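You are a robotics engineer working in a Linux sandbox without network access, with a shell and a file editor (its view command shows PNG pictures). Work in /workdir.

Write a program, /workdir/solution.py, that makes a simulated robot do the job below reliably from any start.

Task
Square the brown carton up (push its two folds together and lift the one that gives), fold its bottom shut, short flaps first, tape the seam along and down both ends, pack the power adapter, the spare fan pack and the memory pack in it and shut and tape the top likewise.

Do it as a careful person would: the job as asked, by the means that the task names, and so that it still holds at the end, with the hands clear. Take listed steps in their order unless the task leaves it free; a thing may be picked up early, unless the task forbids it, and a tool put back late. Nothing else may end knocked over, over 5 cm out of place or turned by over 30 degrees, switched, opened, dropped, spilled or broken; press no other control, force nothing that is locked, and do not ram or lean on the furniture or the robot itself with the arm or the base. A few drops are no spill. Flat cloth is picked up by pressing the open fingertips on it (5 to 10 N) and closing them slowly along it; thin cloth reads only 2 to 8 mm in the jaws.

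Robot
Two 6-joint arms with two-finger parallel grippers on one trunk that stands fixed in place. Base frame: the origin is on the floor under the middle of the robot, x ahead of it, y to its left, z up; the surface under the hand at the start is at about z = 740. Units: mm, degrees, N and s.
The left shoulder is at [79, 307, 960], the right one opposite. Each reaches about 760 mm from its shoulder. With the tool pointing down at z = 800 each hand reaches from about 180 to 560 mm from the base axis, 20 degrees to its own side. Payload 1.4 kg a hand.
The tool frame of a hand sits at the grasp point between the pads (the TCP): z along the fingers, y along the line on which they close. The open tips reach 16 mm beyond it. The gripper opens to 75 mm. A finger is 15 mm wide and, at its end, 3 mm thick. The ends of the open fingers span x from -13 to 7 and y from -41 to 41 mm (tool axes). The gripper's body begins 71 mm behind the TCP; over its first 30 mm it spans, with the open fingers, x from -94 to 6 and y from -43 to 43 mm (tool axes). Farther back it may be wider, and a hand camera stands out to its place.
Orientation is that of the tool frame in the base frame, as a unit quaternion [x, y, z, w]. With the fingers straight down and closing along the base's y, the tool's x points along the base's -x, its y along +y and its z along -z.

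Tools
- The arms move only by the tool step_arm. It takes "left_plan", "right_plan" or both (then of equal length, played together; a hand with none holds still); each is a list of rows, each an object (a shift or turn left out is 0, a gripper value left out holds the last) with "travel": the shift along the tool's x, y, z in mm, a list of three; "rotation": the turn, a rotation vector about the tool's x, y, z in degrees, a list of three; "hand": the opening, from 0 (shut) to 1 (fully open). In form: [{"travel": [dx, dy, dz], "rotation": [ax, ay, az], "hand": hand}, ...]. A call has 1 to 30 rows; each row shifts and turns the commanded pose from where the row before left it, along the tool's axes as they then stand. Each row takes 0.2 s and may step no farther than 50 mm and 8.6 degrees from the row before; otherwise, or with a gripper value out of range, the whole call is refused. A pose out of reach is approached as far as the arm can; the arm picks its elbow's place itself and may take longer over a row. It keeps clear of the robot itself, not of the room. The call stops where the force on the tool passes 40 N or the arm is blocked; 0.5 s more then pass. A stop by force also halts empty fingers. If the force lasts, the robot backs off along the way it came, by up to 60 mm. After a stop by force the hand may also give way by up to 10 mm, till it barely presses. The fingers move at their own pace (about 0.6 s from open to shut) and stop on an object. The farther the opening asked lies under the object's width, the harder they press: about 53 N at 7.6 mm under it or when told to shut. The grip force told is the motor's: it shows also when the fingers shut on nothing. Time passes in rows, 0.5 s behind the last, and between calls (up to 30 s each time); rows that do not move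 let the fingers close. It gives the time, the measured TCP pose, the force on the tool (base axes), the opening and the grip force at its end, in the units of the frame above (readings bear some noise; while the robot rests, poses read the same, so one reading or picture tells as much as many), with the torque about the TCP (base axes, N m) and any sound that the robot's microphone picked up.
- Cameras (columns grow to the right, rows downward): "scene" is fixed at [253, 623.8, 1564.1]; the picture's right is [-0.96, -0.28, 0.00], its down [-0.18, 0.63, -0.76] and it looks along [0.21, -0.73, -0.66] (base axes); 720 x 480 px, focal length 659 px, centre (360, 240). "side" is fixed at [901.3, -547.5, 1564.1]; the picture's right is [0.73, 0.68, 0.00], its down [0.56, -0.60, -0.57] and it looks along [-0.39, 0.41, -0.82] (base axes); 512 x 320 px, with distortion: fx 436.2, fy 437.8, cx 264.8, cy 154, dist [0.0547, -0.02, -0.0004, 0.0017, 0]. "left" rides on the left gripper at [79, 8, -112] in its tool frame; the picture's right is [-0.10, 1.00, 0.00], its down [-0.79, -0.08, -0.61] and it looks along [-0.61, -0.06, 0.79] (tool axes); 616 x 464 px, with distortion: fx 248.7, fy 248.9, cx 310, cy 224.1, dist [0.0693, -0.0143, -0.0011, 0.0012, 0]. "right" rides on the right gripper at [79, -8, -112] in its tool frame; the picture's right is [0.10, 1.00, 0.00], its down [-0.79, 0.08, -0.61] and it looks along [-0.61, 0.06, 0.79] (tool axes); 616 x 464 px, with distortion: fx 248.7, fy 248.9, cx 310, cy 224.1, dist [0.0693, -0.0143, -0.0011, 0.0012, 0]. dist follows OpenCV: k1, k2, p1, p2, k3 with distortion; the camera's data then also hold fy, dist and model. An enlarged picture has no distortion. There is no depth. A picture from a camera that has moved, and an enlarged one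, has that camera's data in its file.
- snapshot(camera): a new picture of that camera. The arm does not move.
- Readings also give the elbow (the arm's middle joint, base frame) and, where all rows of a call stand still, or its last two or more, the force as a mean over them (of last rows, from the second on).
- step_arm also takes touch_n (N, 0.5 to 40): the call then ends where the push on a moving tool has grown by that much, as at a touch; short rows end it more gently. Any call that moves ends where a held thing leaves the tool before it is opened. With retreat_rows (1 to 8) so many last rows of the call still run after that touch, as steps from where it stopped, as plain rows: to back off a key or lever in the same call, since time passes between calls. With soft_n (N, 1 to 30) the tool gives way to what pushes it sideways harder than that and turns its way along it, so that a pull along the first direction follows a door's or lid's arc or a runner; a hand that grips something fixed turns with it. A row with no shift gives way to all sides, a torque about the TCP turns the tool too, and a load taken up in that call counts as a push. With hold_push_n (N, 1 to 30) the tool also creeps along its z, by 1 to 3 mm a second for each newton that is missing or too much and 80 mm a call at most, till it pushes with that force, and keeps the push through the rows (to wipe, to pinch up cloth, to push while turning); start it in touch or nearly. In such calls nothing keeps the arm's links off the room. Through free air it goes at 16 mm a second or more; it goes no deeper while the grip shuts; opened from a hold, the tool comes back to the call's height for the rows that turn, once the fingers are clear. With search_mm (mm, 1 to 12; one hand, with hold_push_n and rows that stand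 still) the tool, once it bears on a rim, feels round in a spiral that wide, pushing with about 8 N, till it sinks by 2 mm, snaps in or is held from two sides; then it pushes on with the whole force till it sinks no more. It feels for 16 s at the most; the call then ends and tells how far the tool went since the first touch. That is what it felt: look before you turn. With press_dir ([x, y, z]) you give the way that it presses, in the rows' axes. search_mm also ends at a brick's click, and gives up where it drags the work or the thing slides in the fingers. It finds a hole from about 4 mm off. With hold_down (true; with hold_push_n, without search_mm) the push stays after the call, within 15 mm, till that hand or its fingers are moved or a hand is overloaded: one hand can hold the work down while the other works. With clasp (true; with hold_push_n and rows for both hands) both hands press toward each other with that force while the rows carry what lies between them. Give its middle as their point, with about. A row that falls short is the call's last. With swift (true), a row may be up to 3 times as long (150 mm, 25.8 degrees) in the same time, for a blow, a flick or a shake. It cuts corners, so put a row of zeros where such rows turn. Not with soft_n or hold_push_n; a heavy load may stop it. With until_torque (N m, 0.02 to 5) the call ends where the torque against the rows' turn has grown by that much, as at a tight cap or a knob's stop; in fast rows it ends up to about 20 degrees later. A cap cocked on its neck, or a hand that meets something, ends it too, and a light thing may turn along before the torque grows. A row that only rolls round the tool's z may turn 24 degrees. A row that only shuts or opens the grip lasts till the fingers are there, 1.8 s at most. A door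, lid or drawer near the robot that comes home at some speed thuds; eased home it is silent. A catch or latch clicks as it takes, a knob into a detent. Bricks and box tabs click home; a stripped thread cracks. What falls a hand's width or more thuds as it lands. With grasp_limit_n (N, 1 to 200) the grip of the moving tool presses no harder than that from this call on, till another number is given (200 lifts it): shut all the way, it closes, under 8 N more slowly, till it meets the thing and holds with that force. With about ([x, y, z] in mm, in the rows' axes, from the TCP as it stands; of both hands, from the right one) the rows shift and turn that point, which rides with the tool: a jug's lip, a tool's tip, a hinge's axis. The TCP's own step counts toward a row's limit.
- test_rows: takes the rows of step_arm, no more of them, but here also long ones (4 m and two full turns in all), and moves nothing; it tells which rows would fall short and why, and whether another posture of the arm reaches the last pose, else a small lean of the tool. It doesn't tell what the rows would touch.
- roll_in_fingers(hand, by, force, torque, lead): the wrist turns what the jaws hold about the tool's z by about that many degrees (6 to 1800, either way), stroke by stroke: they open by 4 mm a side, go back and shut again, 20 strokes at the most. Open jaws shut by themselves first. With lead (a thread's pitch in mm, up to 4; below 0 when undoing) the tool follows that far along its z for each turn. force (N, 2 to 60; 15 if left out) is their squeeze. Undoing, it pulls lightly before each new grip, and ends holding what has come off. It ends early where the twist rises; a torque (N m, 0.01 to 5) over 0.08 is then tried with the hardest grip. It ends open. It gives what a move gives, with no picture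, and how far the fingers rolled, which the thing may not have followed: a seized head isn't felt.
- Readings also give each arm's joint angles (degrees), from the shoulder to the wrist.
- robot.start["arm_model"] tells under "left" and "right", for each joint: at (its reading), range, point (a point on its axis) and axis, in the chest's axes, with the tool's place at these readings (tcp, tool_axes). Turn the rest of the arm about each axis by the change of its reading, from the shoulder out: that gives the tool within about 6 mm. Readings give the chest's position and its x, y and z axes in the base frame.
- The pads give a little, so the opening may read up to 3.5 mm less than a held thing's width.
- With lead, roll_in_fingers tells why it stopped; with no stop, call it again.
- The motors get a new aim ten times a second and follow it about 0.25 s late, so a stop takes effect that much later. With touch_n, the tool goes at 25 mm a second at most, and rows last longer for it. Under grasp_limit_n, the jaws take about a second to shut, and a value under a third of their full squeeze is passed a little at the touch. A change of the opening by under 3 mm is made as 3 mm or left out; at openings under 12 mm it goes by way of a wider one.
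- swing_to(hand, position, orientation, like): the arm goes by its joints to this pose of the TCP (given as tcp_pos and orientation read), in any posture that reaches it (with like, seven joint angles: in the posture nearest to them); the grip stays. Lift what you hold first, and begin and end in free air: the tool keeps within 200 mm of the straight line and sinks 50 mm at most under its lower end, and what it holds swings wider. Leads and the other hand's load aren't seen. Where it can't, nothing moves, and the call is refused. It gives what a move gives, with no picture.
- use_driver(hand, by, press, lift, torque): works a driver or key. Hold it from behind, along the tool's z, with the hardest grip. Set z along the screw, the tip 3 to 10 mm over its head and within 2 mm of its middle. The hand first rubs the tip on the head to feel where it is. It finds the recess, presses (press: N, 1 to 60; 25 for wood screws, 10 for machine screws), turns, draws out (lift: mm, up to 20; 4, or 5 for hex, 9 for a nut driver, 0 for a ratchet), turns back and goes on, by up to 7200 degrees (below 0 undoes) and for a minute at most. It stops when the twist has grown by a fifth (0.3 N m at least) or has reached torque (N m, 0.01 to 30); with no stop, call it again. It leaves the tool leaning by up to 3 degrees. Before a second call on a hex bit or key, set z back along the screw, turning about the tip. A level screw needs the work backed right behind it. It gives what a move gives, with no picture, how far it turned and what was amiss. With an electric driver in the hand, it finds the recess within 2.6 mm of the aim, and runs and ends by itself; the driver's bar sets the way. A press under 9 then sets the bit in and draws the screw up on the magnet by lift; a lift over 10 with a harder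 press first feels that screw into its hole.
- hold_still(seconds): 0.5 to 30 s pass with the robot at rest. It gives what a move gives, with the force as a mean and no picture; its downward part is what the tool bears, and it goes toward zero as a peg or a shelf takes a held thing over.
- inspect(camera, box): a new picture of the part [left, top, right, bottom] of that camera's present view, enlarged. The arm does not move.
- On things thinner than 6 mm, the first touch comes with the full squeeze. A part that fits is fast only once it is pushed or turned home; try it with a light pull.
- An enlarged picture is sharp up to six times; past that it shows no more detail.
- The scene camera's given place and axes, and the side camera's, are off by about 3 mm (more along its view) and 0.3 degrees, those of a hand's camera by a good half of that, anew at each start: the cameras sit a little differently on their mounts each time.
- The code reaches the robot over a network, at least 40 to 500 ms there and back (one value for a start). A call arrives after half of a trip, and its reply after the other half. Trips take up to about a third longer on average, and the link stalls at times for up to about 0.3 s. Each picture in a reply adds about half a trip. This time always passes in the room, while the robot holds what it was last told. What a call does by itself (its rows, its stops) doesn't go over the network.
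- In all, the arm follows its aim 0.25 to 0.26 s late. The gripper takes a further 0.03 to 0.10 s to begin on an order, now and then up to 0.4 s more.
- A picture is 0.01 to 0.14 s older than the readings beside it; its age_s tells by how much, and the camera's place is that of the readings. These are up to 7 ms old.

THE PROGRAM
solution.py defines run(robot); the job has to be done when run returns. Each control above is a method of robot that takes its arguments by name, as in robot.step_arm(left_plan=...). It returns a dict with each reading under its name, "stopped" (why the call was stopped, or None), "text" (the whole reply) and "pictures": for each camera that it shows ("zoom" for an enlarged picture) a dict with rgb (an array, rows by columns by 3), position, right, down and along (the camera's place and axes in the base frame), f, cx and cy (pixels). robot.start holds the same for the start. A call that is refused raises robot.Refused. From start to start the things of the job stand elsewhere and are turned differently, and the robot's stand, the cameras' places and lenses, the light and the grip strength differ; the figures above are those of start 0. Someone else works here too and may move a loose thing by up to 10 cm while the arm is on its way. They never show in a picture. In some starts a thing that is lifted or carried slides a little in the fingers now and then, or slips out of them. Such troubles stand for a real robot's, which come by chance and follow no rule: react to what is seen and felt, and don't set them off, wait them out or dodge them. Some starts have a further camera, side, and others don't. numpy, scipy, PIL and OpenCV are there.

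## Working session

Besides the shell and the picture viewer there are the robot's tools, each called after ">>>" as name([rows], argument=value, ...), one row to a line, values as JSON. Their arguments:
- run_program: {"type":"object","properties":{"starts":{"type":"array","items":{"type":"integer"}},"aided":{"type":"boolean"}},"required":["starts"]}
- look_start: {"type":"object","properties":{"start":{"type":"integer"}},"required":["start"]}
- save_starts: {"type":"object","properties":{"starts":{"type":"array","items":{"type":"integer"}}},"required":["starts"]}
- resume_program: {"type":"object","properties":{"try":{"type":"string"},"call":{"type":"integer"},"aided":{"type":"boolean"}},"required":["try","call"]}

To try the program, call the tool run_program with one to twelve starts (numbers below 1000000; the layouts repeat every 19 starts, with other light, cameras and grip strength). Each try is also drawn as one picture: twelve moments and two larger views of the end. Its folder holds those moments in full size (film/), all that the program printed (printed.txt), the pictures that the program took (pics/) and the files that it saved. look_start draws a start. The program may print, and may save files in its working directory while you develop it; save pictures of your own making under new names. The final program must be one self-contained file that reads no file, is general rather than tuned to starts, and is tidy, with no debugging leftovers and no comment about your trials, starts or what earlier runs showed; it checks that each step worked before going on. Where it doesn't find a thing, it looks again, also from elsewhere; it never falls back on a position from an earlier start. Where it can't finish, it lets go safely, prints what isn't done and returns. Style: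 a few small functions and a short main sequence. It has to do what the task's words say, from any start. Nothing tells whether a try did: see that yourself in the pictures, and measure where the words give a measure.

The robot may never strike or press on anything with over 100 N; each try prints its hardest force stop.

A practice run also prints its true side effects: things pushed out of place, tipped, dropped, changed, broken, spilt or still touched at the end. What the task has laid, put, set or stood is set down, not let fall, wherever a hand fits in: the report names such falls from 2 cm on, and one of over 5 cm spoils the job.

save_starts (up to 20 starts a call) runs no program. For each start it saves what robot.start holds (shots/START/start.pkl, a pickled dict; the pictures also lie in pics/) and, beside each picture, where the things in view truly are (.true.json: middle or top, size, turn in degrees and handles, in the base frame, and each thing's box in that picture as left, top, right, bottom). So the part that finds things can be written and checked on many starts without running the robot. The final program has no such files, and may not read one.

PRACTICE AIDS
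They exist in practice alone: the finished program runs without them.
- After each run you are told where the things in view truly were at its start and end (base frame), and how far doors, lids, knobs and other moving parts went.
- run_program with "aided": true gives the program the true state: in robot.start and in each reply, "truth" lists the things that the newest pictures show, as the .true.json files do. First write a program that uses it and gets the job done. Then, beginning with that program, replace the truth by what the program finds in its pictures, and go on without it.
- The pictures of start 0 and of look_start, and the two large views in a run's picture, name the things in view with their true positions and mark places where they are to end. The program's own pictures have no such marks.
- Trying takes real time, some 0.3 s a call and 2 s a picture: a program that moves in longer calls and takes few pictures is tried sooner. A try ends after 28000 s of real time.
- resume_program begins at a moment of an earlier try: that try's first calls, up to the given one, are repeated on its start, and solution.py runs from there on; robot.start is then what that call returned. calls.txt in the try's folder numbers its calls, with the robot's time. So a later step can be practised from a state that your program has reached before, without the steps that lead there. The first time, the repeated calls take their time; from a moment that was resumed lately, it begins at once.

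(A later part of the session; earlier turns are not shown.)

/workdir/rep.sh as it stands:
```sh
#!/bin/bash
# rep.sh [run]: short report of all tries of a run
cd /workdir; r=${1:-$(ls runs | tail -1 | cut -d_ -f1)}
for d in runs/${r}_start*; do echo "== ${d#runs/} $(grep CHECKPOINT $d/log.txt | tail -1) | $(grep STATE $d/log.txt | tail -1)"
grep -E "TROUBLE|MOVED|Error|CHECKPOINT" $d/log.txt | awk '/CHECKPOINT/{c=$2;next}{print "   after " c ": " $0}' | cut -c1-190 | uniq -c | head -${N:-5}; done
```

>>> run_program(starts=[114,115,116,117,118,119,120,123], aided=true)

```text
start 114: the program ran to its end; ended at 1299 s after 592 calls; force stops 0; side effects: none; picture: runs/101_start114/film.png
truly, at the start (base frame, mm): brown carton middle [474.0, -205.0, 750.0], turned -90.0 degrees; power adapter middle [619.0, -29.0, 763.0], turned -39.0 degrees; brown carton inside top [434.0, -205.0, 826.0], turned -90.0 degrees; spare fan pack middle [492.0, 3.0, 761.0], turned -49.0 degrees; memory pack middle [506.0, 146.0, 758.0], turned -27.0 degrees; brown carton front bottom flap middle [390.0, -205.0, 750.0], turned to 0.0 degrees (shut 90.0, open 0.0); brown carton left bottom flap middle [394.0, -170.0, 756.0], turned to 0.0 degrees (shut 90.0, open 0.0); brown carton back bottom flap middle [391.0, -355.0, 759.0], turned to 0.0 degrees (shut 90.0, open 0.0); brown carton left wall middle [474.0, -170.0, 756.0], turned to 2.0 degrees (shut 90.0, open 0.0); brown carton back wall middle [475.0, -355.0, 759.0], turned to 178.0 degrees (shut 90.0, open 0.0); grey work board middle [504.0, -280.0, 744.0], turned -90.0 degrees; brown carton front top flap middle [558.0, -205.0, 750.0], turned to 0.0 degrees (shut 90.0, open 0.0); brown carton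 left top flap middle [554.0, -169.0, 756.0], turned to 0.0 degrees (shut 90.0, open 0.0); brown carton back top flap middle [558.0, -354.0, 759.0], turned to 0.0 degrees (shut 90.0, open 0.0); red tape gun middle [501.0, -588.0, 777.0], turned 6.0 degrees
truly, at the end (base frame, mm): brown carton middle [492.0, -59.0, 795.0], turned -47.0 degrees; power adapter middle [424.0, -168.0, 770.0], turned -138.0 degrees; brown carton inside top [436.0, -111.0, 756.0], turned -47.0 degrees; spare fan pack middle [499.0, -132.0, 768.0], turned -138.0 degrees; memory pack middle [488.0, -136.0, 791.0], turned -137.0 degrees; brown carton back wall middle [379.0, -163.0, 795.0], turned to 90.1 degrees (shut 90.0, open 0.0); brown carton back top flap middle [407.0, -137.0, 841.0], turned to 90.2 degrees (shut 90.0, open 0.0); brown carton right top flap middle [486.0, -165.0, 837.0], turned to 90.0 degrees (shut 90.0, open 0.0); grey work board middle [505.0, -280.0, 744.0], turned -90.0 degrees; brown carton right wall middle [512.0, -193.0, 795.0], turned to 89.9 degrees (shut 90.0, open 0.0); red tape gun middle [502.0, -595.0, 777.0], turned 6.0 degrees; brown carton back bottom flap middle [407.0, -137.0, 750.0], turned to 90.0 degrees (shut 90.0, open 0.0); brown carton left top flap middle [386.0, -57.0, 837.0], turned to 90.0 degrees (shut 90.0, open 0.0); brown carton front top flap middle [464.0, -85.0, 841.0], turned to 90.3 degrees (shut 90.0, open 0.0); brown carton left wall middle [360.0, -29.0, 795.0], turned to 89.9 degrees (shut 90.0, open 0.0); brown carton left bottom flap middle [386.0, -57.0, 753.0], turned to 89.7 degrees (shut 90.0, open 0.0)
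truly, parts that move: brown carton front bottom flap turns from 90 (shut) to 0 (open) degrees: 0 at the start, -4 to 90.3 on the way, 90 at the end; brown carton left bottom flap turns from 90 (shut) to 0 (open) degrees: 0 at the start, 0 to 171.9 on the way, 89.7 at the end; brown carton back bottom flap turns from 90 (shut) to 0 (open) degrees: 0 at the start, -12.5 to 90.3 on the way, 90 at the end; brown carton left wall turns from 90 (shut) to 0 (open) degrees: 2 at the start, 2 to 135 on the way, 89.9 at the end; brown carton back wall turns from 90 (shut) to 0 (open) degrees: 178 at the start, 45 to 178 on the way, 90.1 at the end; brown carton front top flap turns from 90 (shut) to 0 (open) degrees: 0 at the start, -8.3 to 90.3 on the way, 90.3 at the end; brown carton left top flap turns from 90 (shut) to 0 (open) degrees: 0 at the start, 0 to 170 on the way, 90 at the end; brown carton back top flap turns from 90 (shut) to 0 (open) degrees: 0 at the start, -0.9 to 90.3 on the way, 90.2 at the end
Trouble: the power adapter slipped out of the left hand.
Trouble: the power adapter slipped out of the left hand.

start 115: the program ran to its end; ended at 1177 s after 492 calls; force stops 0; side effects: none; picture: runs/101_start115/film.png
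truly, at the start (base frame, mm): brown carton middle [430.0, -105.0, 750.0], turned -90.0 degrees; power adapter middle [510.0, 75.0, 763.0], turned 26.0 degrees; brown carton inside top [390.0, -105.0, 826.0], turned -90.0 degrees; spare fan pack middle [349.0, 150.0, 761.0], turned 178.0 degrees; memory pack middle [450.0, 245.0, 758.0], turned 96.0 degrees; brown carton front bottom flap middle [346.0, -105.0, 750.0], turned to 0.0 degrees (shut 90.0, open 0.0); brown carton left bottom flap middle [350.0, -70.0, 756.0], turned to 0.0 degrees (shut 90.0, open 0.0); brown carton back bottom flap middle [346.0, -255.0, 759.0], turned to 0.0 degrees (shut 90.0, open 0.0); brown carton left wall middle [430.0, -70.0, 756.0], turned to 2.0 degrees (shut 90.0, open 0.0); brown carton right bottom flap middle [350.0, -290.0, 752.0], turned to -0.0 degrees (shut 90.0, open 0.0); brown carton back wall middle [430.0, -255.0, 759.0], turned to 178.0 degrees (shut 90.0, open 0.0); grey work board middle [460.0, -180.0, 744.0], turned -90.0 degrees; brown carton right wall middle [430.0, -290.0, 752.0], turned to 2.0 degrees (shut 90.0, open 0.0); brown carton left top flap middle [510.0, -70.0, 756.0], turned to 0.0 degrees (shut 90.0, open 0.0); brown carton front top flap middle [514.0, -105.0, 750.0], turned to 0.0 degrees (shut 90.0, open 0.0); brown carton back top flap middle [514.0, -255.0, 759.0], turned to 0.0 degrees (shut 90.0, open 0.0)
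truly, at the end (base frame, mm): brown carton middle [479.0, -68.0, 795.0], turned -48.0 degrees; power adapter middle [421.0, -184.0, 770.0], turned 40.0 degrees; brown carton inside top [422.0, -120.0, 756.0], turned -48.0 degrees; spare fan pack middle [489.0, -144.0, 768.0], turned -138.0 degrees; memory pack middle [477.0, -148.0, 791.0], turned 43.0 degrees; red tape gun middle [457.0, -491.0, 777.0], turned 5.0 degrees; brown carton back wall middle [368.0, -174.0, 795.0], turned to 91.3 degrees (shut 90.0, open 0.0); brown carton back top flap middle [396.0, -148.0, 841.0], turned to 90.2 degrees (shut 90.0, open 0.0); brown carton right top flap middle [472.0, -176.0, 837.0], turned to 90.0 degrees (shut 90.0, open 0.0); brown carton right wall middle [499.0, -204.0, 795.0], turned to 88.7 degrees (shut 90.0, open 0.0); brown carton back bottom flap middle [396.0, -148.0, 750.0], turned to 90.0 degrees (shut 90.0, open 0.0); grey work board middle [461.0, -181.0, 744.0], turned -90.0 degrees; brown carton front top flap middle [451.0, -94.0, 841.0], turned to 90.3 degrees (shut 90.0, open 0.0); brown carton left top flap middle [374.0, -66.0, 837.0], turned to 90.9 degrees (shut 90.0, open 0.0); brown carton left wall middle [348.0, -39.0, 795.0], turned to 88.7 degrees (shut 90.0, open 0.0); brown carton left bottom flap middle [374.0, -66.0, 753.0], turned to 89.7 degrees (shut 90.0, open 0.0)
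truly, parts that move: brown carton front bottom flap turns from 90 (shut) to 0 (open) degrees: 0 at the start, -2 to 90.4 on the way, 90 at the end; brown carton left bottom flap turns from 90 (shut) to 0 (open) degrees: 0 at the start, 0 to 172 on the way, 89.7 at the end; brown carton back bottom flap turns from 90 (shut) to 0 (open) degrees: 0 at the start, -12.7 to 90.3 on the way, 90 at the end; brown carton left wall turns from 90 (shut) to 0 (open) degrees: 2 at the start, 2 to 135 on the way, 88.7 at the end; brown carton right bottom flap turns from 90 (shut) to 0 (open) degrees: -0 at the start, -0 to 99 on the way, 89.7 at the end; brown carton back wall turns from 90 (shut) to 0 (open) degrees: 178 at the start, 45 to 178 on the way, 91.3 at the end; brown carton right wall turns from 90 (shut) to 0 (open) degrees: 2 at the start, 2 to 135 on the way, 88.7 at the end; brown carton left top flap turns from 90 (shut) to 0 (open) degrees: 0 at the start, 0 to 171.9 on the way, 90.9 at the end

start 116: the program ran to its end; ended at 1137 s after 517 calls; force stops 0; side effects: none; picture: runs/101_start116/film.png
truly, at the start (base frame, mm): brown carton middle [330.0, -55.0, 750.0], turned -90.0 degrees; power adapter middle [452.0, 132.0, 763.0], turned -87.0 degrees; brown carton inside top [290.0, -55.0, 826.0], turned -90.0 degrees; spare fan pack middle [217.0, 118.0, 761.0], turned -120.0 degrees; memory pack middle [444.0, 279.0, 758.0], turned 72.0 degrees; brown carton left wall middle [330.0, -20.0, 756.0], turned to 2.0 degrees (shut 90.0, open 0.0); grey work board middle [360.0, -130.0, 744.0], turned -90.0 degrees; brown carton left bottom flap middle [250.0, -20.0, 756.0], turned to 0.0 degrees (shut 90.0, open 0.0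); brown carton front bottom flap middle [246.0, -55.0, 750.0], turned to 0.0 degrees (shut 90.0, open 0.0); brown carton left top flap middle [410.0, -20.0, 756.0], turned to 0.0 degrees (shut 90.0, open 0.0); brown carton front top flap middle [414.0, -55.0, 750.0], turned to 0.0 degrees (shut 90.0, open 0.0); brown carton back wall middle [330.0, -205.0, 759.0], turned to 178.0 degrees (shut 90.0, open 0.0); brown carton back bottom flap middle [246.0, -205.0, 759.0], turned to 0.0 degrees (shut 90.0, open 0.0); brown carton back top flap middle [414.0, -205.0, 759.0], turned to 0.0 degrees (shut 90.0, open 0.0); brown carton right wall middle [330.0, -240.0, 752.0], turned to 2.0 degrees (shut 90.0, open 0.0); brown carton right bottom flap middle [250.0, -240.0, 752.0], turned to -0.0 degrees (shut 90.0, open 0.0)
truly, at the end (base frame, mm): brown carton middle [467.0, -74.0, 795.0], turned -48.0 degrees; power adapter middle [412.0, -192.0, 770.0], turned -138.0 degrees; brown carton inside top [410.0, -125.0, 756.0], turned -48.0 degrees; spare fan pack middle [477.0, -152.0, 768.0], turned -138.0 degrees; memory pack middle [464.0, -153.0, 791.0], turned 42.0 degrees; red tape gun middle [356.0, -439.0, 777.0], turned 6.0 degrees; brown carton back wall middle [357.0, -181.0, 795.0], turned to 92.6 degrees (shut 90.0, open 0.0); brown carton back top flap middle [386.0, -156.0, 841.0], turned to 90.2 degrees (shut 90.0, open 0.0); brown carton right top flap middle [460.0, -183.0, 837.0], turned to 90.0 degrees (shut 90.0, open 0.0); brown carton right wall middle [487.0, -211.0, 795.0], turned to 87.4 degrees (shut 90.0, open 0.0); brown carton back bottom flap middle [386.0, -156.0, 750.0], turned to 90.0 degrees (shut 90.0, open 0.0); brown carton front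 top flap middle [439.0, -99.0, 841.0], turned to 90.3 degrees (shut 90.0, open 0.0); brown carton left top flap middle [364.0, -71.0, 836.0], turned to 91.1 degrees (shut 90.0, open 0.0); grey work board middle [361.0, -131.0, 744.0], turned -90.0 degrees; brown carton left wall middle [337.0, -44.0, 795.0], turned to 87.4 degrees (shut 90.0, open 0.0); brown carton left bottom flap middle [364.0, -71.0, 754.0], turned to 91.2 degrees (shut 90.0, open 0.0)
truly, parts that move: brown carton left wall turns from 90 (shut) to 0 (open) degrees: 2 at the start, 2 to 135 on the way, 87.4 at the end; brown carton left bottom flap turns from 90 (shut) to 0 (open) degrees: 0 at the start, 0 to 172 on the way, 91.2 at the end; brown carton front bottom flap turns from 90 (shut) to 0 (open) degrees: 0 at the start, -3.2 to 90.4 on the way, 90 at the end; brown carton left top flap turns from 90 (shut) to 0 (open) degrees: 0 at the start, 0 to 171.7 on the way, 91.1 at the end; brown carton front top flap turns from 90 (shut) to 0 (open) degrees: 0 at the start, -9.7 to 90.3 on the way, 90.3 at the end; brown carton back wall turns from 90 (shut) to 0 (open) degrees: 178 at the start, 45 to 178 on the way, 92.6 at the end; brown carton back bottom flap turns from 90 (shut) to 0 (open) degrees: 0 at the start, -17.6 to 90.3 on the way, 90 at the end; brown carton back top flap turns from 90 (shut) to 0 (open) degrees: 0 at the start, -0.1 to 90.5 on the way, 90.2 at the end

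start 117: the program ran to its end; ended at 1506 s after 721 calls; force stops 0; side effects: none; picture: runs/101_start117/film.png
truly, at the start (base frame, mm): brown carton middle [475.0, -74.0, 750.0], turned -90.0 degrees; power adapter middle [617.0, 122.0, 763.0], turned -73.0 degrees; brown carton inside top [436.0, -75.0, 826.0], turned -90.0 degrees; spare fan pack middle [390.0, 85.0, 761.0], turned 96.0 degrees; memory pack middle [596.0, 264.0, 758.0], turned 158.0 degrees; brown carton front bottom flap middle [391.0, -75.0, 750.0], turned to 0.0 degrees (shut 90.0, open 0.0); brown carton left bottom flap middle [395.0, -40.0, 756.0], turned to 0.0 degrees (shut 90.0, open 0.0); brown carton back bottom flap middle [393.0, -225.0, 759.0], turned to 0.0 degrees (shut 90.0, open 0.0); brown carton left wall middle [475.0, -39.0, 756.0], turned to 2.0 degrees (shut 90.0, open 0.0); brown carton right bottom flap middle [397.0, -260.0, 752.0], turned to -0.0 degrees (shut 90.0, open 0.0); brown carton back wall middle [476.0, -224.0, 759.0], turned to 178.0 degrees (shut 90.0, open 0.0); grey work board middle [506.0, -149.0, 744.0], turned -90.0 degrees; brown carton right wall middle [477.0, -259.0, 752.0], turned to 2.0 degrees (shut 90.0, open 0.0); brown carton left top flap middle [555.0, -38.0, 756.0], turned to 0.0 degrees (shut 90.0, open 0.0); brown carton front top flap middle [559.0, -74.0, 750.0], turned to 0.0 degrees (shut 90.0, open 0.0); brown carton back top flap middle [560.0, -223.0, 759.0], turned to 0.0 degrees (shut 90.0, open 0.0)
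truly, at the end (base frame, mm): brown carton middle [495.0, -60.0, 795.0], turned -47.0 degrees; power adapter middle [440.0, -174.0, 770.0], turned -136.0 degrees; brown carton inside top [439.0, -113.0, 756.0], turned -47.0 degrees; spare fan pack middle [506.0, -138.0, 768.0], turned 43.0 degrees; memory pack middle [494.0, -142.0, 791.0], turned 43.0 degrees; brown carton back wall middle [385.0, -167.0, 795.0], turned to 91.1 degrees (shut 90.0, open 0.0); brown carton back top flap middle [413.0, -141.0, 841.0], turned to 90.2 degrees (shut 90.0, open 0.0); red tape gun middle [504.0, -457.0, 777.0], turned 6.0 degrees; brown carton right top flap middle [490.0, -168.0, 837.0], turned to 90.0 degrees (shut 90.0, open 0.0); brown carton right wall middle [516.0, -196.0, 795.0], turned to 88.9 degrees (shut 90.0, open 0.0); brown carton back bottom flap middle [413.0, -141.0, 750.0], turned to 90.0 degrees (shut 90.0, open 0.0); brown carton left top flap middle [390.0, -59.0, 837.0], turned to 90.0 degrees (shut 90.0, open 0.0); brown carton front top flap middle [468.0, -86.0, 841.0], turned to 90.3 degrees (shut 90.0, open 0.0); grey work board middle [507.0, -150.0, 744.0], turned -90.0 degrees; brown carton left wall middle [364.0, -32.0, 795.0], turned to 88.9 degrees (shut 90.0, open 0.0); brown carton left bottom flap middle [390.0, -59.0, 754.0], turned to 90.3 degrees (shut 90.0, open 0.0)
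truly, parts that move: brown carton front bottom flap turns from 90 (shut) to 0 (open) degrees: 0 at the start, -3.4 to 90.5 on the way, 90 at the end; brown carton left bottom flap turns from 90 (shut) to 0 (open) degrees: 0 at the start, 0 to 172 on the way, 90.3 at the end; brown carton back bottom flap turns from 90 (shut) to 0 (open) degrees: 0 at the start, -16.5 to 90.3 on the way, 90 at the end; brown carton left wall turns from 90 (shut) to 0 (open) degrees: 2 at the start, 2 to 135 on the way, 88.9 at the end; brown carton right bottom flap turns from 90 (shut) to 0 (open) degrees: -0 at the start, -0 to 99.8 on the way, 89.7 at the end; brown carton back wall turns from 90 (shut) to 0 (open) degrees: 178 at the start, 45 to 178 on the way, 91.1 at the end; brown carton right wall turns from 90 (shut) to 0 (open) degrees: 2 at the start, 2 to 135 on the way, 88.9 at the end; brown carton left top flap turns from 90 (shut) to 0 (open) degrees: 0 at the start, 0 to 170.2 on the way, 90 at the end
Trouble: the tape gun slipped out of the right hand.
Trouble: the power adapter slipped out of the left hand.
Trouble: the tape gun slipped out of the right hand.

start 118: the program ran to its end; ended at 1207 s after 488 calls; force stops 0; side effects: none; picture: runs/101_start118/film.png
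truly, at the start (base frame, mm): brown carton middle [430.0, -105.0, 750.0], turned -90.0 degrees; power adapter middle [544.0, 69.0, 763.0], turned -1.0 degrees; brown carton inside top [390.0, -105.0, 826.0], turned -90.0 degrees; spare fan pack middle [401.0, 140.0, 761.0], turned 161.0 degrees; memory pack middle [487.0, 242.0, 758.0], turned -82.0 degrees; brown carton left bottom flap middle [350.0, -70.0, 756.0], turned to 0.0 degrees (shut 90.0, open 0.0); brown carton front bottom flap middle [346.0, -105.0, 750.0], turned to 0.0 degrees (shut 90.0, open 0.0); brown carton left wall middle [430.0, -70.0, 756.0], turned to 2.0 degrees (shut 90.0, open 0.0); brown carton back bottom flap middle [346.0, -255.0, 759.0], turned to 0.0 degrees (shut 90.0, open 0.0); grey work board middle [460.0, -180.0, 744.0], turned -90.0 degrees; brown carton back wall middle [430.0, -255.0, 759.0], turned to 178.0 degrees (shut 90.0, open 0.0); brown carton right bottom flap middle [350.0, -290.0, 752.0], turned to -0.0 degrees (shut 90.0, open 0.0); brown carton left top flap middle [510.0, -70.0, 756.0], turned to 0.0 degrees (shut 90.0, open 0.0); brown carton front top flap middle [514.0, -105.0, 750.0], turned to 0.0 degrees (shut 90.0, open 0.0); brown carton right wall middle [430.0, -290.0, 752.0], turned to 2.0 degrees (shut 90.0, open 0.0); brown carton back top flap middle [514.0, -255.0, 759.0], turned to 0.0 degrees (shut 90.0, open 0.0)
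truly, at the end (base frame, mm): brown carton middle [479.0, -65.0, 795.0], turned -48.0 degrees; power adapter middle [421.0, -180.0, 770.0], turned 44.0 degrees; brown carton inside top [421.0, -116.0, 756.0], turned -48.0 degrees; spare fan pack middle [490.0, -141.0, 768.0], turned -138.0 degrees; memory pack middle [475.0, -144.0, 791.0], turned -138.0 degrees; red tape gun middle [459.0, -495.0, 777.0], turned 6.0 degrees; brown carton back wall middle [367.0, -170.0, 795.0], turned to 91.3 degrees (shut 90.0, open 0.0); brown carton back top flap middle [395.0, -144.0, 841.0], turned to 90.2 degrees (shut 90.0, open 0.0); brown carton right top flap middle [471.0, -173.0, 837.0], turned to 90.0 degrees (shut 90.0, open 0.0); brown carton right wall middle [497.0, -201.0, 795.0], turned to 88.7 degrees (shut 90.0, open 0.0); brown carton back bottom flap middle [395.0, -144.0, 750.0], turned to 90.0 degrees (shut 90.0, open 0.0); grey work board middle [461.0, -180.0, 744.0], turned -90.0 degrees; brown carton front top flap middle [450.0, -90.0, 841.0], turned to 90.3 degrees (shut 90.0, open 0.0); brown carton left top flap middle [374.0, -62.0, 834.0], turned to 94.4 degrees (shut 90.0, open 0.0); brown carton left wall middle [348.0, -34.0, 795.0], turned to 88.7 degrees (shut 90.0, open 0.0); brown carton left bottom flap middle [374.0, -62.0, 755.0], turned to 91.8 degrees (shut 90.0, open 0.0)
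truly, parts that move: brown carton left bottom flap turns from 90 (shut) to 0 (open) degrees: 0 at the start, 0 to 172 on the way, 91.8 at the end; brown carton front bottom flap turns from 90 (shut) to 0 (open) degrees: 0 at the start, -4.3 to 90.5 on the way, 90 at the end; brown carton left wall turns from 90 (shut) to 0 (open) degrees: 2 at the start, 2 to 135 on the way, 88.7 at the end; brown carton back bottom flap turns from 90 (shut) to 0 (open) degrees: 0 at the start, -11.5 to 90.3 on the way, 90 at the end; brown carton back wall turns from 90 (shut) to 0 (open) degrees: 178 at the start, 45 to 178 on the way, 91.3 at the end; brown carton right bottom flap turns from 90 (shut) to 0 (open) degrees: -0 at the start, -0 to 98.8 on the way, 89.7 at the end; brown carton left top flap turns from 90 (shut) to 0 (open) degrees: 0 at the start, 0 to 170.8 on the way, 94.4 at the end; brown carton front top flap turns from 90 (shut) to 0 (open) degrees: 0 at the start, -11.2 to 90.3 on the way, 90.3 at the end

start 119: the program ran to its end; ended at 1472 s after 675 calls; force stops 0; side effects: none; picture: runs/101_start119/film.png
truly, at the start (base frame, mm): brown carton middle [468.0, -107.0, 750.0], turned -90.0 degrees; power adapter middle [589.0, 81.0, 763.0], turned -87.0 degrees; brown carton inside top [429.0, -107.0, 826.0], turned -90.0 degrees; spare fan pack middle [471.0, 53.0, 761.0], turned -75.0 degrees; memory pack middle [544.0, 207.0, 758.0], turned 148.0 degrees; brown carton front bottom flap middle [384.0, -107.0, 750.0], turned to 0.0 degrees (shut 90.0, open 0.0); brown carton back bottom flap middle [385.0, -257.0, 759.0], turned to 0.0 degrees (shut 90.0, open 0.0); brown carton left bottom flap middle [388.0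, -72.0, 756.0], turned to 0.0 degrees (shut 90.0, open 0.0); brown carton right bottom flap middle [389.0, -292.0, 752.0], turned to -0.0 degrees (shut 90.0, open 0.0); brown carton back wall middle [469.0, -257.0, 759.0], turned to 178.0 degrees (shut 90.0, open 0.0); brown carton left wall middle [468.0, -72.0, 756.0], turned to 2.0 degrees (shut 90.0, open 0.0); grey work board middle [499.0, -182.0, 744.0], turned -90.0 degrees; brown carton right wall middle [469.0, -292.0, 752.0], turned to 2.0 degrees (shut 90.0, open 0.0); brown carton left top flap middle [548.0, -71.0, 756.0], turned to 0.0 degrees (shut 90.0, open 0.0); brown carton front top flap middle [552.0, -107.0, 750.0], turned to 0.0 degrees (shut 90.0, open 0.0); brown carton back top flap middle [553.0, -256.0, 759.0], turned to 0.0 degrees (shut 90.0, open 0.0)
truly, at the end (base frame, mm): brown carton middle [484.0, -64.0, 795.0], turned -47.0 degrees; power adapter middle [423.0, -180.0, 770.0], turned -136.0 degrees; brown carton inside top [428.0, -116.0, 756.0], turned -47.0 degrees; spare fan pack middle [491.0, -137.0, 768.0], turned -138.0 degrees; memory pack middle [486.0, -147.0, 791.0], turned 41.0 degrees; brown carton back wall middle [375.0, -172.0, 795.0], turned to 91.7 degrees (shut 90.0, open 0.0); brown carton back top flap middle [402.0, -146.0, 841.0], turned to 90.3 degrees (shut 90.0, open 0.0); red tape gun middle [494.0, -491.0, 777.0], turned 6.0 degrees; brown carton right top flap middle [479.0, -172.0, 837.0], turned to 90.0 degrees (shut 90.0, open 0.0); brown carton right wall middle [506.0, -200.0, 795.0], turned to 88.3 degrees (shut 90.0, open 0.0); brown carton back bottom flap middle [402.0, -146.0, 750.0], turned to 90.0 degrees (shut 90.0, open 0.0); brown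 carton left top flap middle [379.0, -64.0, 833.0], turned to 95.6 degrees (shut 90.0, open 0.0); brown carton front top flap middle [456.0, -90.0, 841.0], turned to 90.3 degrees (shut 90.0, open 0.0); grey work board middle [499.0, -182.0, 744.0], turned -90.0 degrees; brown carton left wall middle [352.0, -37.0, 795.0], turned to 88.3 degrees (shut 90.0, open 0.0); brown carton left bottom flap middle [379.0, -64.0, 753.0], turned to 89.7 degrees (shut 90.0, open 0.0)
truly, parts that move: brown carton front bottom flap turns from 90 (shut) to 0 (open) degrees: 0 at the start, -4.5 to 90.4 on the way, 90 at the end; brown carton back bottom flap turns from 90 (shut) to 0 (open) degrees: 0 at the start, -12.5 to 90.3 on the way, 90 at the end; brown carton left bottom flap turns from 90 (shut) to 0 (open) degrees: 0 at the start, 0 to 172 on the way, 89.7 at the end; brown carton right bottom flap turns from 90 (shut) to 0 (open) degrees: -0 at the start, -0 to 98.5 on the way, 89.7 at the end; brown carton back wall turns from 90 (shut) to 0 (open) degrees: 178 at the start, 45 to 178 on the way, 91.7 at the end; brown carton left wall turns from 90 (shut) to 0 (open) degrees: 2 at the start, 2 to 135 on the way, 88.3 at the end; brown carton right wall turns from 90 (shut) to 0 (open) degrees: 2 at the start, 2 to 135 on the way, 88.3 at the end; brown carton left top flap turns from 90 (shut) to 0 (open) degrees: 0 at the start, 0 to 172 on the way, 95.6 at the end
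Trouble: the tape gun slipped out of the right hand.
Trouble: the power adapter slipped out of the left hand.
Trouble: the tape gun slipped out of the right hand.

start 120: the program ran to its end; ended at 1405 s after 618 calls; force stops 0; side effects: none; picture: runs/101_start120/film.png
truly, at the start (base frame, mm): brown carton middle [380.0, -255.0, 750.0], turned -90.0 degrees; power adapter middle [502.0, -68.0, 763.0], turned -87.0 degrees; brown carton inside top [340.0, -255.0, 826.0], turned -90.0 degrees; spare fan pack middle [301.0, -81.0, 761.0], turned 83.0 degrees; memory pack middle [468.0, 81.0, 758.0], turned -47.0 degrees; brown carton left bottom flap middle [300.0, -220.0, 756.0], turned to 0.0 degrees (shut 90.0, open 0.0); brown carton front bottom flap middle [296.0, -255.0, 750.0], turned to 0.0 degrees (shut 90.0, open 0.0); brown carton left wall middle [380.0, -220.0, 756.0], turned to 2.0 degrees (shut 90.0, open 0.0); brown carton back bottom flap middle [296.0, -405.0, 759.0], turned to 0.0 degrees (shut 90.0, open 0.0); grey work board middle [410.0, -330.0, 744.0], turned -90.0 degrees; brown carton back wall middle [380.0, -405.0, 759.0], turned to 178.0 degrees (shut 90.0, open 0.0); brown carton left top flap middle [460.0, -220.0, 756.0], turned to 0.0 degrees (shut 90.0, open 0.0); brown carton front top flap middle [464.0, -255.0, 750.0], turned to 0.0 degrees (shut 90.0, open 0.0); brown carton right bottom flap middle [300.0, -440.0, 752.0], turned to -0.0 degrees (shut 90.0, open 0.0); brown carton right wall middle [380.0, -440.0, 752.0], turned to 2.0 degrees (shut 90.0, open 0.0); brown carton back top flap middle [464.0, -405.0, 759.0], turned to 0.0 degrees (shut 90.0, open 0.0)
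truly, at the end (base frame, mm): brown carton middle [481.0, -107.0, 795.0], turned -47.0 degrees; power adapter middle [420.0, -223.0, 770.0], turned -132.0 degrees; brown carton inside top [425.0, -160.0, 756.0], turned -47.0 degrees; spare fan pack middle [491.0, -183.0, 768.0], turned 43.0 degrees; memory pack middle [479.0, -186.0, 791.0], turned -138.0 degrees; brown carton back wall middle [369.0, -212.0, 795.0], turned to 90.3 degrees (shut 90.0, open 0.0); grey work board middle [411.0, -331.0, 744.0], turned -90.0 degrees; brown carton back top flap middle [397.0, -186.0, 841.0], turned to 90.2 degrees (shut 90.0, open 0.0); brown carton right top flap middle [476.0, -214.0, 837.0], turned to 90.0 degrees (shut 90.0, open 0.0); brown carton right wall middle [502.0, -242.0, 795.0], turned to 89.7 degrees (shut 90.0, open 0.0); brown carton back bottom flap middle [397.0, -186.0, 750.0], turned to 90.0 degrees (shut 90.0, open 0.0); brown carton left top flap middle [375.0, -106.0, 835.0], turned to 93.1 degrees (shut 90.0, open 0.0); red tape gun middle [404.0, -646.0, 777.0], turned 5.0 degrees; brown carton front top flap middle [454.0, -133.0, 841.0], turned to 90.3 degrees (shut 90.0, open 0.0); brown carton left wall middle [349.0, -78.0, 795.0], turned to 89.7 degrees (shut 90.0, open 0.0); brown carton left bottom flap middle [375.0, -106.0, 754.0], turned to 89.8 degrees (shut 90.0, open 0.0)
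truly, parts that move: brown carton left bottom flap turns from 90 (shut) to 0 (open) degrees: 0 at the start, 0 to 170 on the way, 89.8 at the end; brown carton front bottom flap turns from 90 (shut) to 0 (open) degrees: 0 at the start, -5.2 to 90.5 on the way, 90 at the end; brown carton left wall turns from 90 (shut) to 0 (open) degrees: 2 at the start, 2 to 135 on the way, 89.7 at the end; brown carton back bottom flap turns from 90 (shut) to 0 (open) degrees: 0 at the start, -13.3 to 90.3 on the way, 90 at the end; brown carton back wall turns from 90 (shut) to 0 (open) degrees: 178 at the start, 45 to 178 on the way, 90.3 at the end; brown carton left top flap turns from 90 (shut) to 0 (open) degrees: 0 at the start, 0 to 170.4 on the way, 93.1 at the end; brown carton front top flap turns from 90 (shut) to 0 (open) degrees: 0 at the start, -12 to 90.3 on the way, 90.3 at the end; brown carton right bottom flap turns from 90 (shut) to 0 (open) degrees: -0 at the start, -0 to 98.4 on the way, 89.7 at the end
Trouble: the tape gun slipped out of the right hand.

start 123: the program ran to its end; ended at 1594 s after 732 calls; force stops 0; side effects: none; picture: runs/101_start123/film.png
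truly, at the start (base frame, mm): brown carton middle [526.0, -183.0, 750.0], turned -90.0 degrees; power adapter middle [690.0, -16.0, 763.0], turned -9.0 degrees; brown carton inside top [486.0, -183.0, 826.0], turned -90.0 degrees; spare fan pack middle [429.0, -16.0, 761.0], turned -115.0 degrees; memory pack middle [677.0, 125.0, 758.0], turned -95.0 degrees; brown carton front bottom flap middle [442.0, -183.0, 750.0], turned to 0.0 degrees (shut 90.0, open 0.0); brown carton left bottom flap middle [446.0, -148.0, 756.0], turned to 0.0 degrees (shut 90.0, open 0.0); brown carton back bottom flap middle [443.0, -333.0, 759.0], turned to 0.0 degrees (shut 90.0, open 0.0); brown carton right bottom flap middle [447.0, -368.0, 752.0], turned to -0.0 degrees (shut 90.0, open 0.0); brown carton left wall middle [526.0, -148.0, 756.0], turned to 2.0 degrees (shut 90.0, open 0.0); brown carton back wall middle [526.0, -333.0, 759.0], turned to 178.0 degrees (shut 90.0, open 0.0); grey work board middle [556.0, -258.0, 744.0], turned -90.0 degrees; brown carton right wall middle [526.0, -368.0, 752.0], turned to 2.0 degrees (shut 90.0, open 0.0); brown carton left top flap middle [606.0, -148.0, 756.0], turned to 0.0 degrees (shut 90.0, open 0.0); brown carton front top flap middle [610.0, -183.0, 750.0], turned to 0.0 degrees (shut 90.0, open 0.0); brown carton back top flap middle [610.0, -333.0, 759.0], turned to 0.0 degrees (shut 90.0, open 0.0)
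truly, at the end (base frame, mm): brown carton middle [545.0, -31.0, 795.0], turned -48.0 degrees; power adapter middle [488.0, -154.0, 770.0], turned 44.0 degrees; brown carton inside top [487.0, -83.0, 756.0], turned -48.0 degrees; spare fan pack middle [550.0, -106.0, 768.0], turned -138.0 degrees; memory pack middle [539.0, -108.0, 791.0], turned -139.0 degrees; brown carton back wall middle [433.0, -137.0, 795.0], turned to 91.9 degrees (shut 90.0, open 0.0); brown carton back top flap middle [462.0, -112.0, 841.0], turned to 90.2 degrees (shut 90.0, open 0.0); brown carton right top flap middle [537.0, -140.0, 837.0], turned to 89.9 degrees (shut 90.0, open 0.0); grey work board middle [557.0, -259.0, 744.0], turned -90.0 degrees; red tape gun middle [552.0, -571.0, 777.0], turned 6.0 degrees; brown carton right wall middle [564.0, -168.0, 795.0], turned to 88.1 degrees (shut 90.0, open 0.0); brown carton back bottom flap middle [462.0, -112.0, 750.0], turned to 90.0 degrees (shut 90.0, open 0.0); brown carton left top flap middle [441.0, -29.0, 837.0], turned to 90.5 degrees (shut 90.0, open 0.0); brown carton right bottom flap middle [537.0, -140.0, 753.0], turned to 89.7 degrees (shut 90.0, open 0.0); brown carton front top flap middle [516.0, -57.0, 841.0], turned to 90.3 degrees (shut 90.0, open 0.0)
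truly, parts that move: brown carton front bottom flap turns from 90 (shut) to 0 (open) degrees: 0 at the start, -1.7 to 90.4 on the way, 90 at the end; brown carton left bottom flap turns from 90 (shut) to 0 (open) degrees: 0 at the start, 0 to 172 on the way, 89.9 at the end; brown carton back bottom flap turns from 90 (shut) to 0 (open) degrees: 0 at the start, -11.5 to 90.3 on the way, 90 at the end; brown carton right bottom flap turns from 90 (shut) to 0 (open) degrees: -0 at the start, -0 to 105.6 on the way, 89.7 at the end; brown carton left wall turns from 90 (shut) to 0 (open) degrees: 2 at the start, 2 to 135 on the way, 88.1 at the end; brown carton back wall turns from 90 (shut) to 0 (open) degrees: 178 at the start, 45 to 178 on the way, 91.9 at the end; brown carton right wall turns from 90 (shut) to 0 (open) degrees: 2 at the start, 2 to 135 on the way, 88.1 at the end; brown carton left top flap turns from 90 (shut) to 0 (open) degrees: 0 at the start, 0 to 172 on the way, 90.5 at the end
Trouble: the power adapter lies where it cannot be gripped.
Trouble: the power adapter slipped out of the left hand.
Trouble: the power adapter lies where it cannot be gripped.
```

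```bash
cd /workdir && ./rep.sh
```

```text
== 101_start114 CHECKPOINT end 592 t 1298.9 | STATE err 1,-2,1,0 T 0,?,90,90,? E 0,90,90,90,89
      1    after surveyed: TROUBLE the power adapter slipped out of the left hand < lose_hold take park make_room
      1    after surveyed: TROUBLE the power adapter slipped out of the left hand < lose_hold park make_room
== 101_start115 CHECKPOINT end 492 t 1176.6 | STATE err -2,2,0,0 T -1,91,?,90,90 E -2,90,90,91,89
      1    after turned: MOVED power adapter 530,89,763 -> 512,6,763 in go call 281 284
== 101_start116 CHECKPOINT end 517 t 1137.0 | STATE err 0,2,1,0 T -3,91,90,90,90 E -3,90,90,88,90
== 101_start117 CHECKPOINT end 721 t 1506.4 | STATE err 1,-1,0,0 T -1,90,90,90,90 E 1,90,90,96,90
      1    after shut: TROUBLE the tape gun slipped out of the right hand < lose_hold go approach hold_long_flaps tape
      1    after turned: TROUBLE the power adapter slipped out of the left hand < lose_hold go approach stow pack_in
      1    after shut2: TROUBLE the tape gun slipped out of the right hand < lose_hold go approach hold_long_flaps tape
== 101_start118 CHECKPOINT end 488 t 1206.8 | STATE err -3,-1,0,0 T -1,94,?,90,90 E -2,90,90,91,90
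      1    after surveyed: MOVED spare fan pack 401,140,761 -> 375,124,761 in go call 33 35
      1    after surveyed: MOVED spare fan pack 375,124,761 -> 328,95,761 in go call 35 38
== 101_start119 CHECKPOINT end 675 t 1472.3 | STATE err 1,-3,-1,0 T -2,96,90,90,90 E -2,90,90,87,85
      1    after shut: TROUBLE the tape gun slipped out of the right hand < lose_hold go approach hold_long_flaps tape
      1    after turned: TROUBLE the power adapter slipped out of the left hand < lose_hold go approach stow pack_in
      1    after shut2: TROUBLE the tape gun slipped out of the right hand < lose_hold go approach hold_long_flaps tape
== 101_start120 CHECKPOINT end 618 t 1404.6 | STATE err 2,-2,0,0 T 0,?,90,90,? E 0,90,90,90,90
      1    after shut2: TROUBLE the tape gun slipped out of the right hand < lose_hold go approach hold_long_flaps tape
== 101_start123 CHECKPOINT end 732 t 1593.6 | STATE err 1,-4,0,0 T -2,?,90,90,? E -2,90,90,90,90
      1    after surveyed: MOVED power adapter 619,44,763 -> 561,14,763 in go call 72 74
      1    after turned: TROUBLE the power adapter lies where it cannot be gripped < best_hold approach take stow pack_in
      1    after turned: TROUBLE the power adapter slipped out of the left hand < lose_hold park pack_in
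      1    after turned: TROUBLE the power adapter lies where it cannot be gripped < best_hold approach take park pack_in
```

View /workdir/runs/101_start123/film.png

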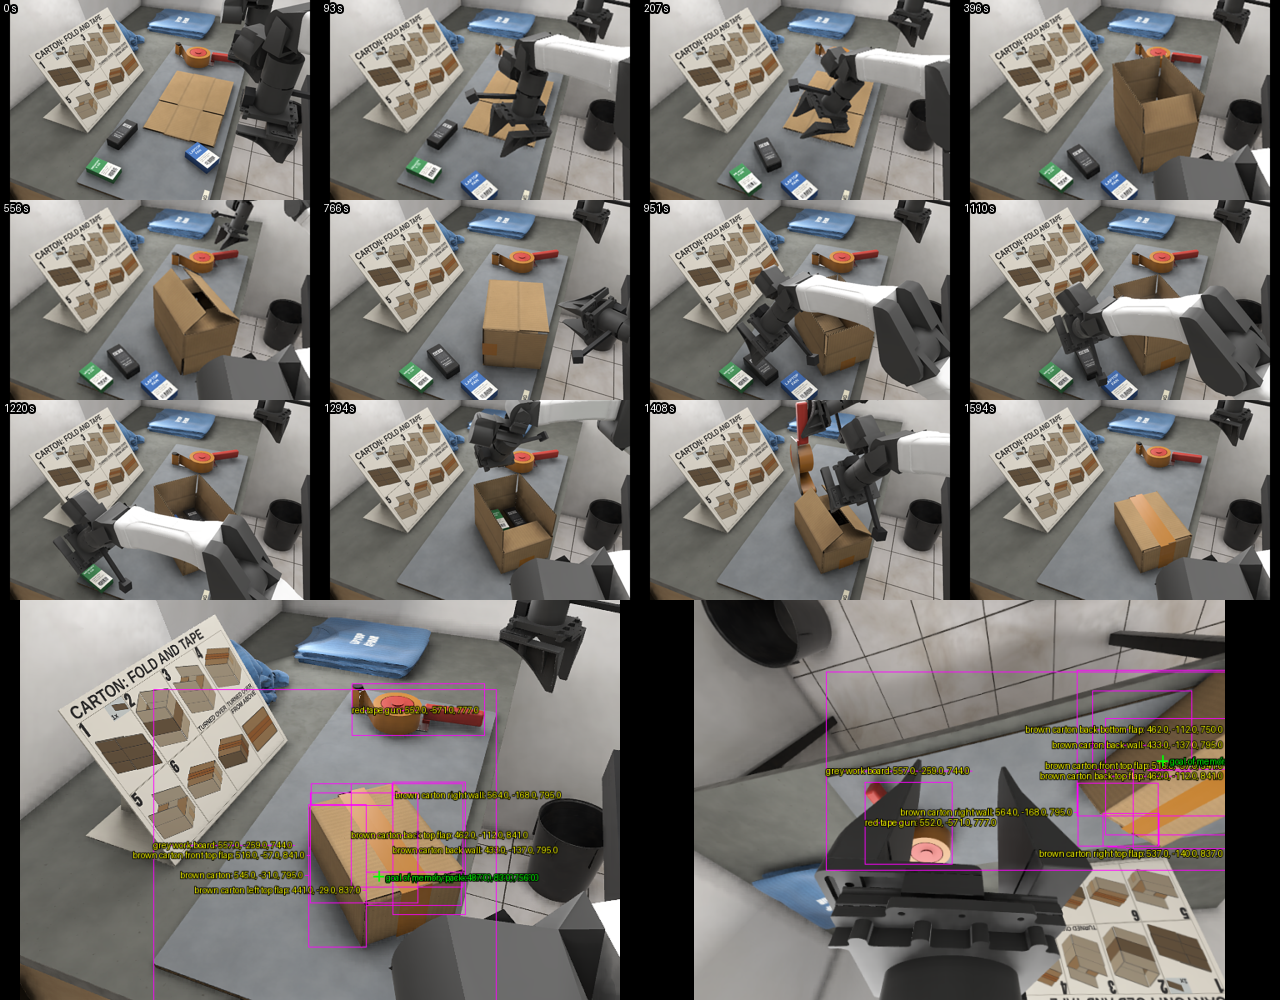

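```bash
cd /workdir && awk '/CHECKPOINT turned/{p=1} /CHECKPOINT pack1/{p=0} p' runs/101_start123/log.txt | grep -E 'adapter|TROUBLE' | cut -c1-130 | head -50; grep -h -E "INSIDE|TAPE" runs/101*/log.txt | awk '/INSIDE/{printf "%s ", $NF} END{print ""}'; grep -h TAPE runs/101*/log.txt | cut -d' ' -f3 | tr '\n' ' '
```

```text
see98 left power adapter 0.79/71 d1.8 err -1,3,0 0.1
see99 scene power adapter NO
see100 left power adapter NO
see101 left power adapter 0.80/78 d1.8 err -1,3,0 0.1
see102 left power adapter 0.78/70 d1.5 err 2,1,0 -0.5
see103 scene power adapter 0.94/46 d2.5 err 2,-2,0 -1.0
see104 left power adapter NO
see105 left power adapter NO
see106 left power adapter 0.71/60 d2.0 err 2,-2,0 -0.1
see107 scene power adapter NO
see108 left power adapter 0.73/67 d1.8 err 4,1,-1 2.0
see109 left power adapter 0.73/68 d1.8 err -2,2,0 -0.6
TROUBLE the power adapter lies where it cannot be gripped < best_hold approach take stow pack_in
PRINT Trouble: the power adapter lies where it cannot be gripped.
see112 left power adapter 0.71/65 d1.8 err -2,2,0 0.0
see113 scene power adapter NO
see114 left power adapter NO
see115 left power adapter 0.73/69 d1.8 err -2,3,0 0.1
TROUBLE the power adapter slipped out of the left hand < lose_hold park pack_in
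PRINT Trouble: the power adapter slipped out of the left hand.
see117 left power adapter 0.93/69 d1.9 err 3,1,-3 -0.8
see118 scene power adapter 0.71/25 d5.4 err 3,-1,-3 -0.2
see119 left power adapter 0.74/48 d4.3 err -2,2,-3 0.4
TROUBLE the power adapter lies where it cannot be gripped < best_hold approach take park pack_in
PRINT Trouble: the power adapter lies where it cannot be gripped.
see121 left power adapter 0.87/66 d1.9 err 1,1,-4 2.2
see122 scene power adapter NO
see123 left power adapter NO
see124 left power adapter 0.87/72 d1.8 err 0,1,-4 2.3
see125 left power adapter 0.81/73 d1.4 err 2,-1,0 1.3
see126 scene power adapter 0.85/33 d3.6 err 3,-1,0 0.6
see127 left power adapter 0.72/83 d1.3 err 2,-2,-1 -0.4
see128 left power adapter 0.92/86 d1.8 err 2,2,0 -0.2
see129 scene power adapter NO
see130 left power adapter NO
see131 left power adapter 0.88/87 d1.6 err 0,2,-1 -0.1
INSIDE power adapter 0.8
0.82 0.42 0.58 0.78 0.53 0.67 0.73 0.46 0.7 0.79 0.52 0.69 0.77 0.54 0.61 0.84 0.34 0.67 0.77 0.52 0.59 0.8 0.49 0.6 
27,40,60,30,30,28 62,54,47,41,39,33 64,54,43,55,53,51 66,53,46,45,42,40 31,51,65,34,29,26 55,46,41,42,43,41 46,51,34,59,58,57 42,24,16,55,54,50 49,63,69,24,15,3 56,46,41,60,56,55 43,60,54,61,63,62 47,36,23,56,53,51 51,57,67,31,22,19 51,41,35,43,37,39 53,54,45,50,57,56 52,42,38,46,43,43 32,50,67,34,29,28 56,48,43,41,41,38 58,44,32,61,59,57 66,57,51,54,49,52 24,47,65,30,24,22 40,33,25,40,33,37 50,40,23,56,54,53 49,42,34,40,36,44 26,40,62,42,43,43 76,68,61,58,53,47 33,23,26,63,60,57 85,77,72,54,50,48 14,12,44,68,67,63 57,47,38,40,38,37 16,13,40,58,58,58 66,56,49,46,44,43 
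```

```bash
cd /workdir && OMP_NUM_THREADS=1 python3 dev/replay.py 101_start123 98 104 106 109 | cut -c1-150; for d in runs/101* runs/096*; do echo -n "$(basename $d) "; grep -E "^see[0-9]+ left power adapter" $d/log.txt | awk '{split($5,a,"/"); printf "%s ", a[1]} END{print ""}'; done
```

```text
s098 power adapter [(np.float64(0.79), 71)] 1.8 err -1,3,0 0.1
s104 power adapter [(np.float64(0.64), 72), (np.float64(0.64), 72), (np.float64(0.63), 71), (np.float64(0.57), 65), (np.float64(0.53), 61)] inf err 2,
s106 power adapter [(np.float64(0.67), 56), (np.float64(0.71), 60), (np.float64(0.71), 60), (np.float64(0.21), 13), (np.float64(0.19), 12)] 2.0 err 2,
s109 power adapter [(np.float64(0.73), 68)] 1.8 err -2,2,0 -0.6
101_start114 0.98 0.73 0.97 0.78 0.97 NO 1.00 0.92 0.93 0.87 0.74 0.74 0.70 0.99 0.92 0.74 
101_start115 0.93 0.83 0.87 0.98 NO 0.63 0.93 0.80 
101_start116 0.99 0.89 0.98 0.97 NO 0.97 
101_start117 0.89 0.96 0.96 0.98 0.82 0.95 NO 0.94 0.95 0.88 
101_start118 0.98 0.92 0.97 0.91 0.69 
101_start119 0.93 0.96 0.96 0.97 0.97 0.96 0.98 
101_start120 0.97 0.75 0.99 0.69 0.80 
101_start123 0.89 0.87 NO NO 0.96 NO 0.71 NO 0.78 0.79 NO 0.80 0.78 NO NO 0.71 0.73 0.73 0.71 NO 0.73 0.93 0.74 0.87 NO 0.87 0.81 0.72 0.92 NO 0.88 
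096_start105 0.73 1.00 0.95 0.85 0.79 
096_start107 0.71 0.93 0.91 0.84 0.99 
096_start108 0.94 0.96 0.78 
096_start109 0.97 0.90 0.93 0.75 0.70 0.84 
096_start110 0.99 0.89 0.87 
096_start111 0.91 NO 0.84 0.96 
096_start112 0.98 0.96 NO 0.97 
096_start113 0.89 0.72 0.78 
```

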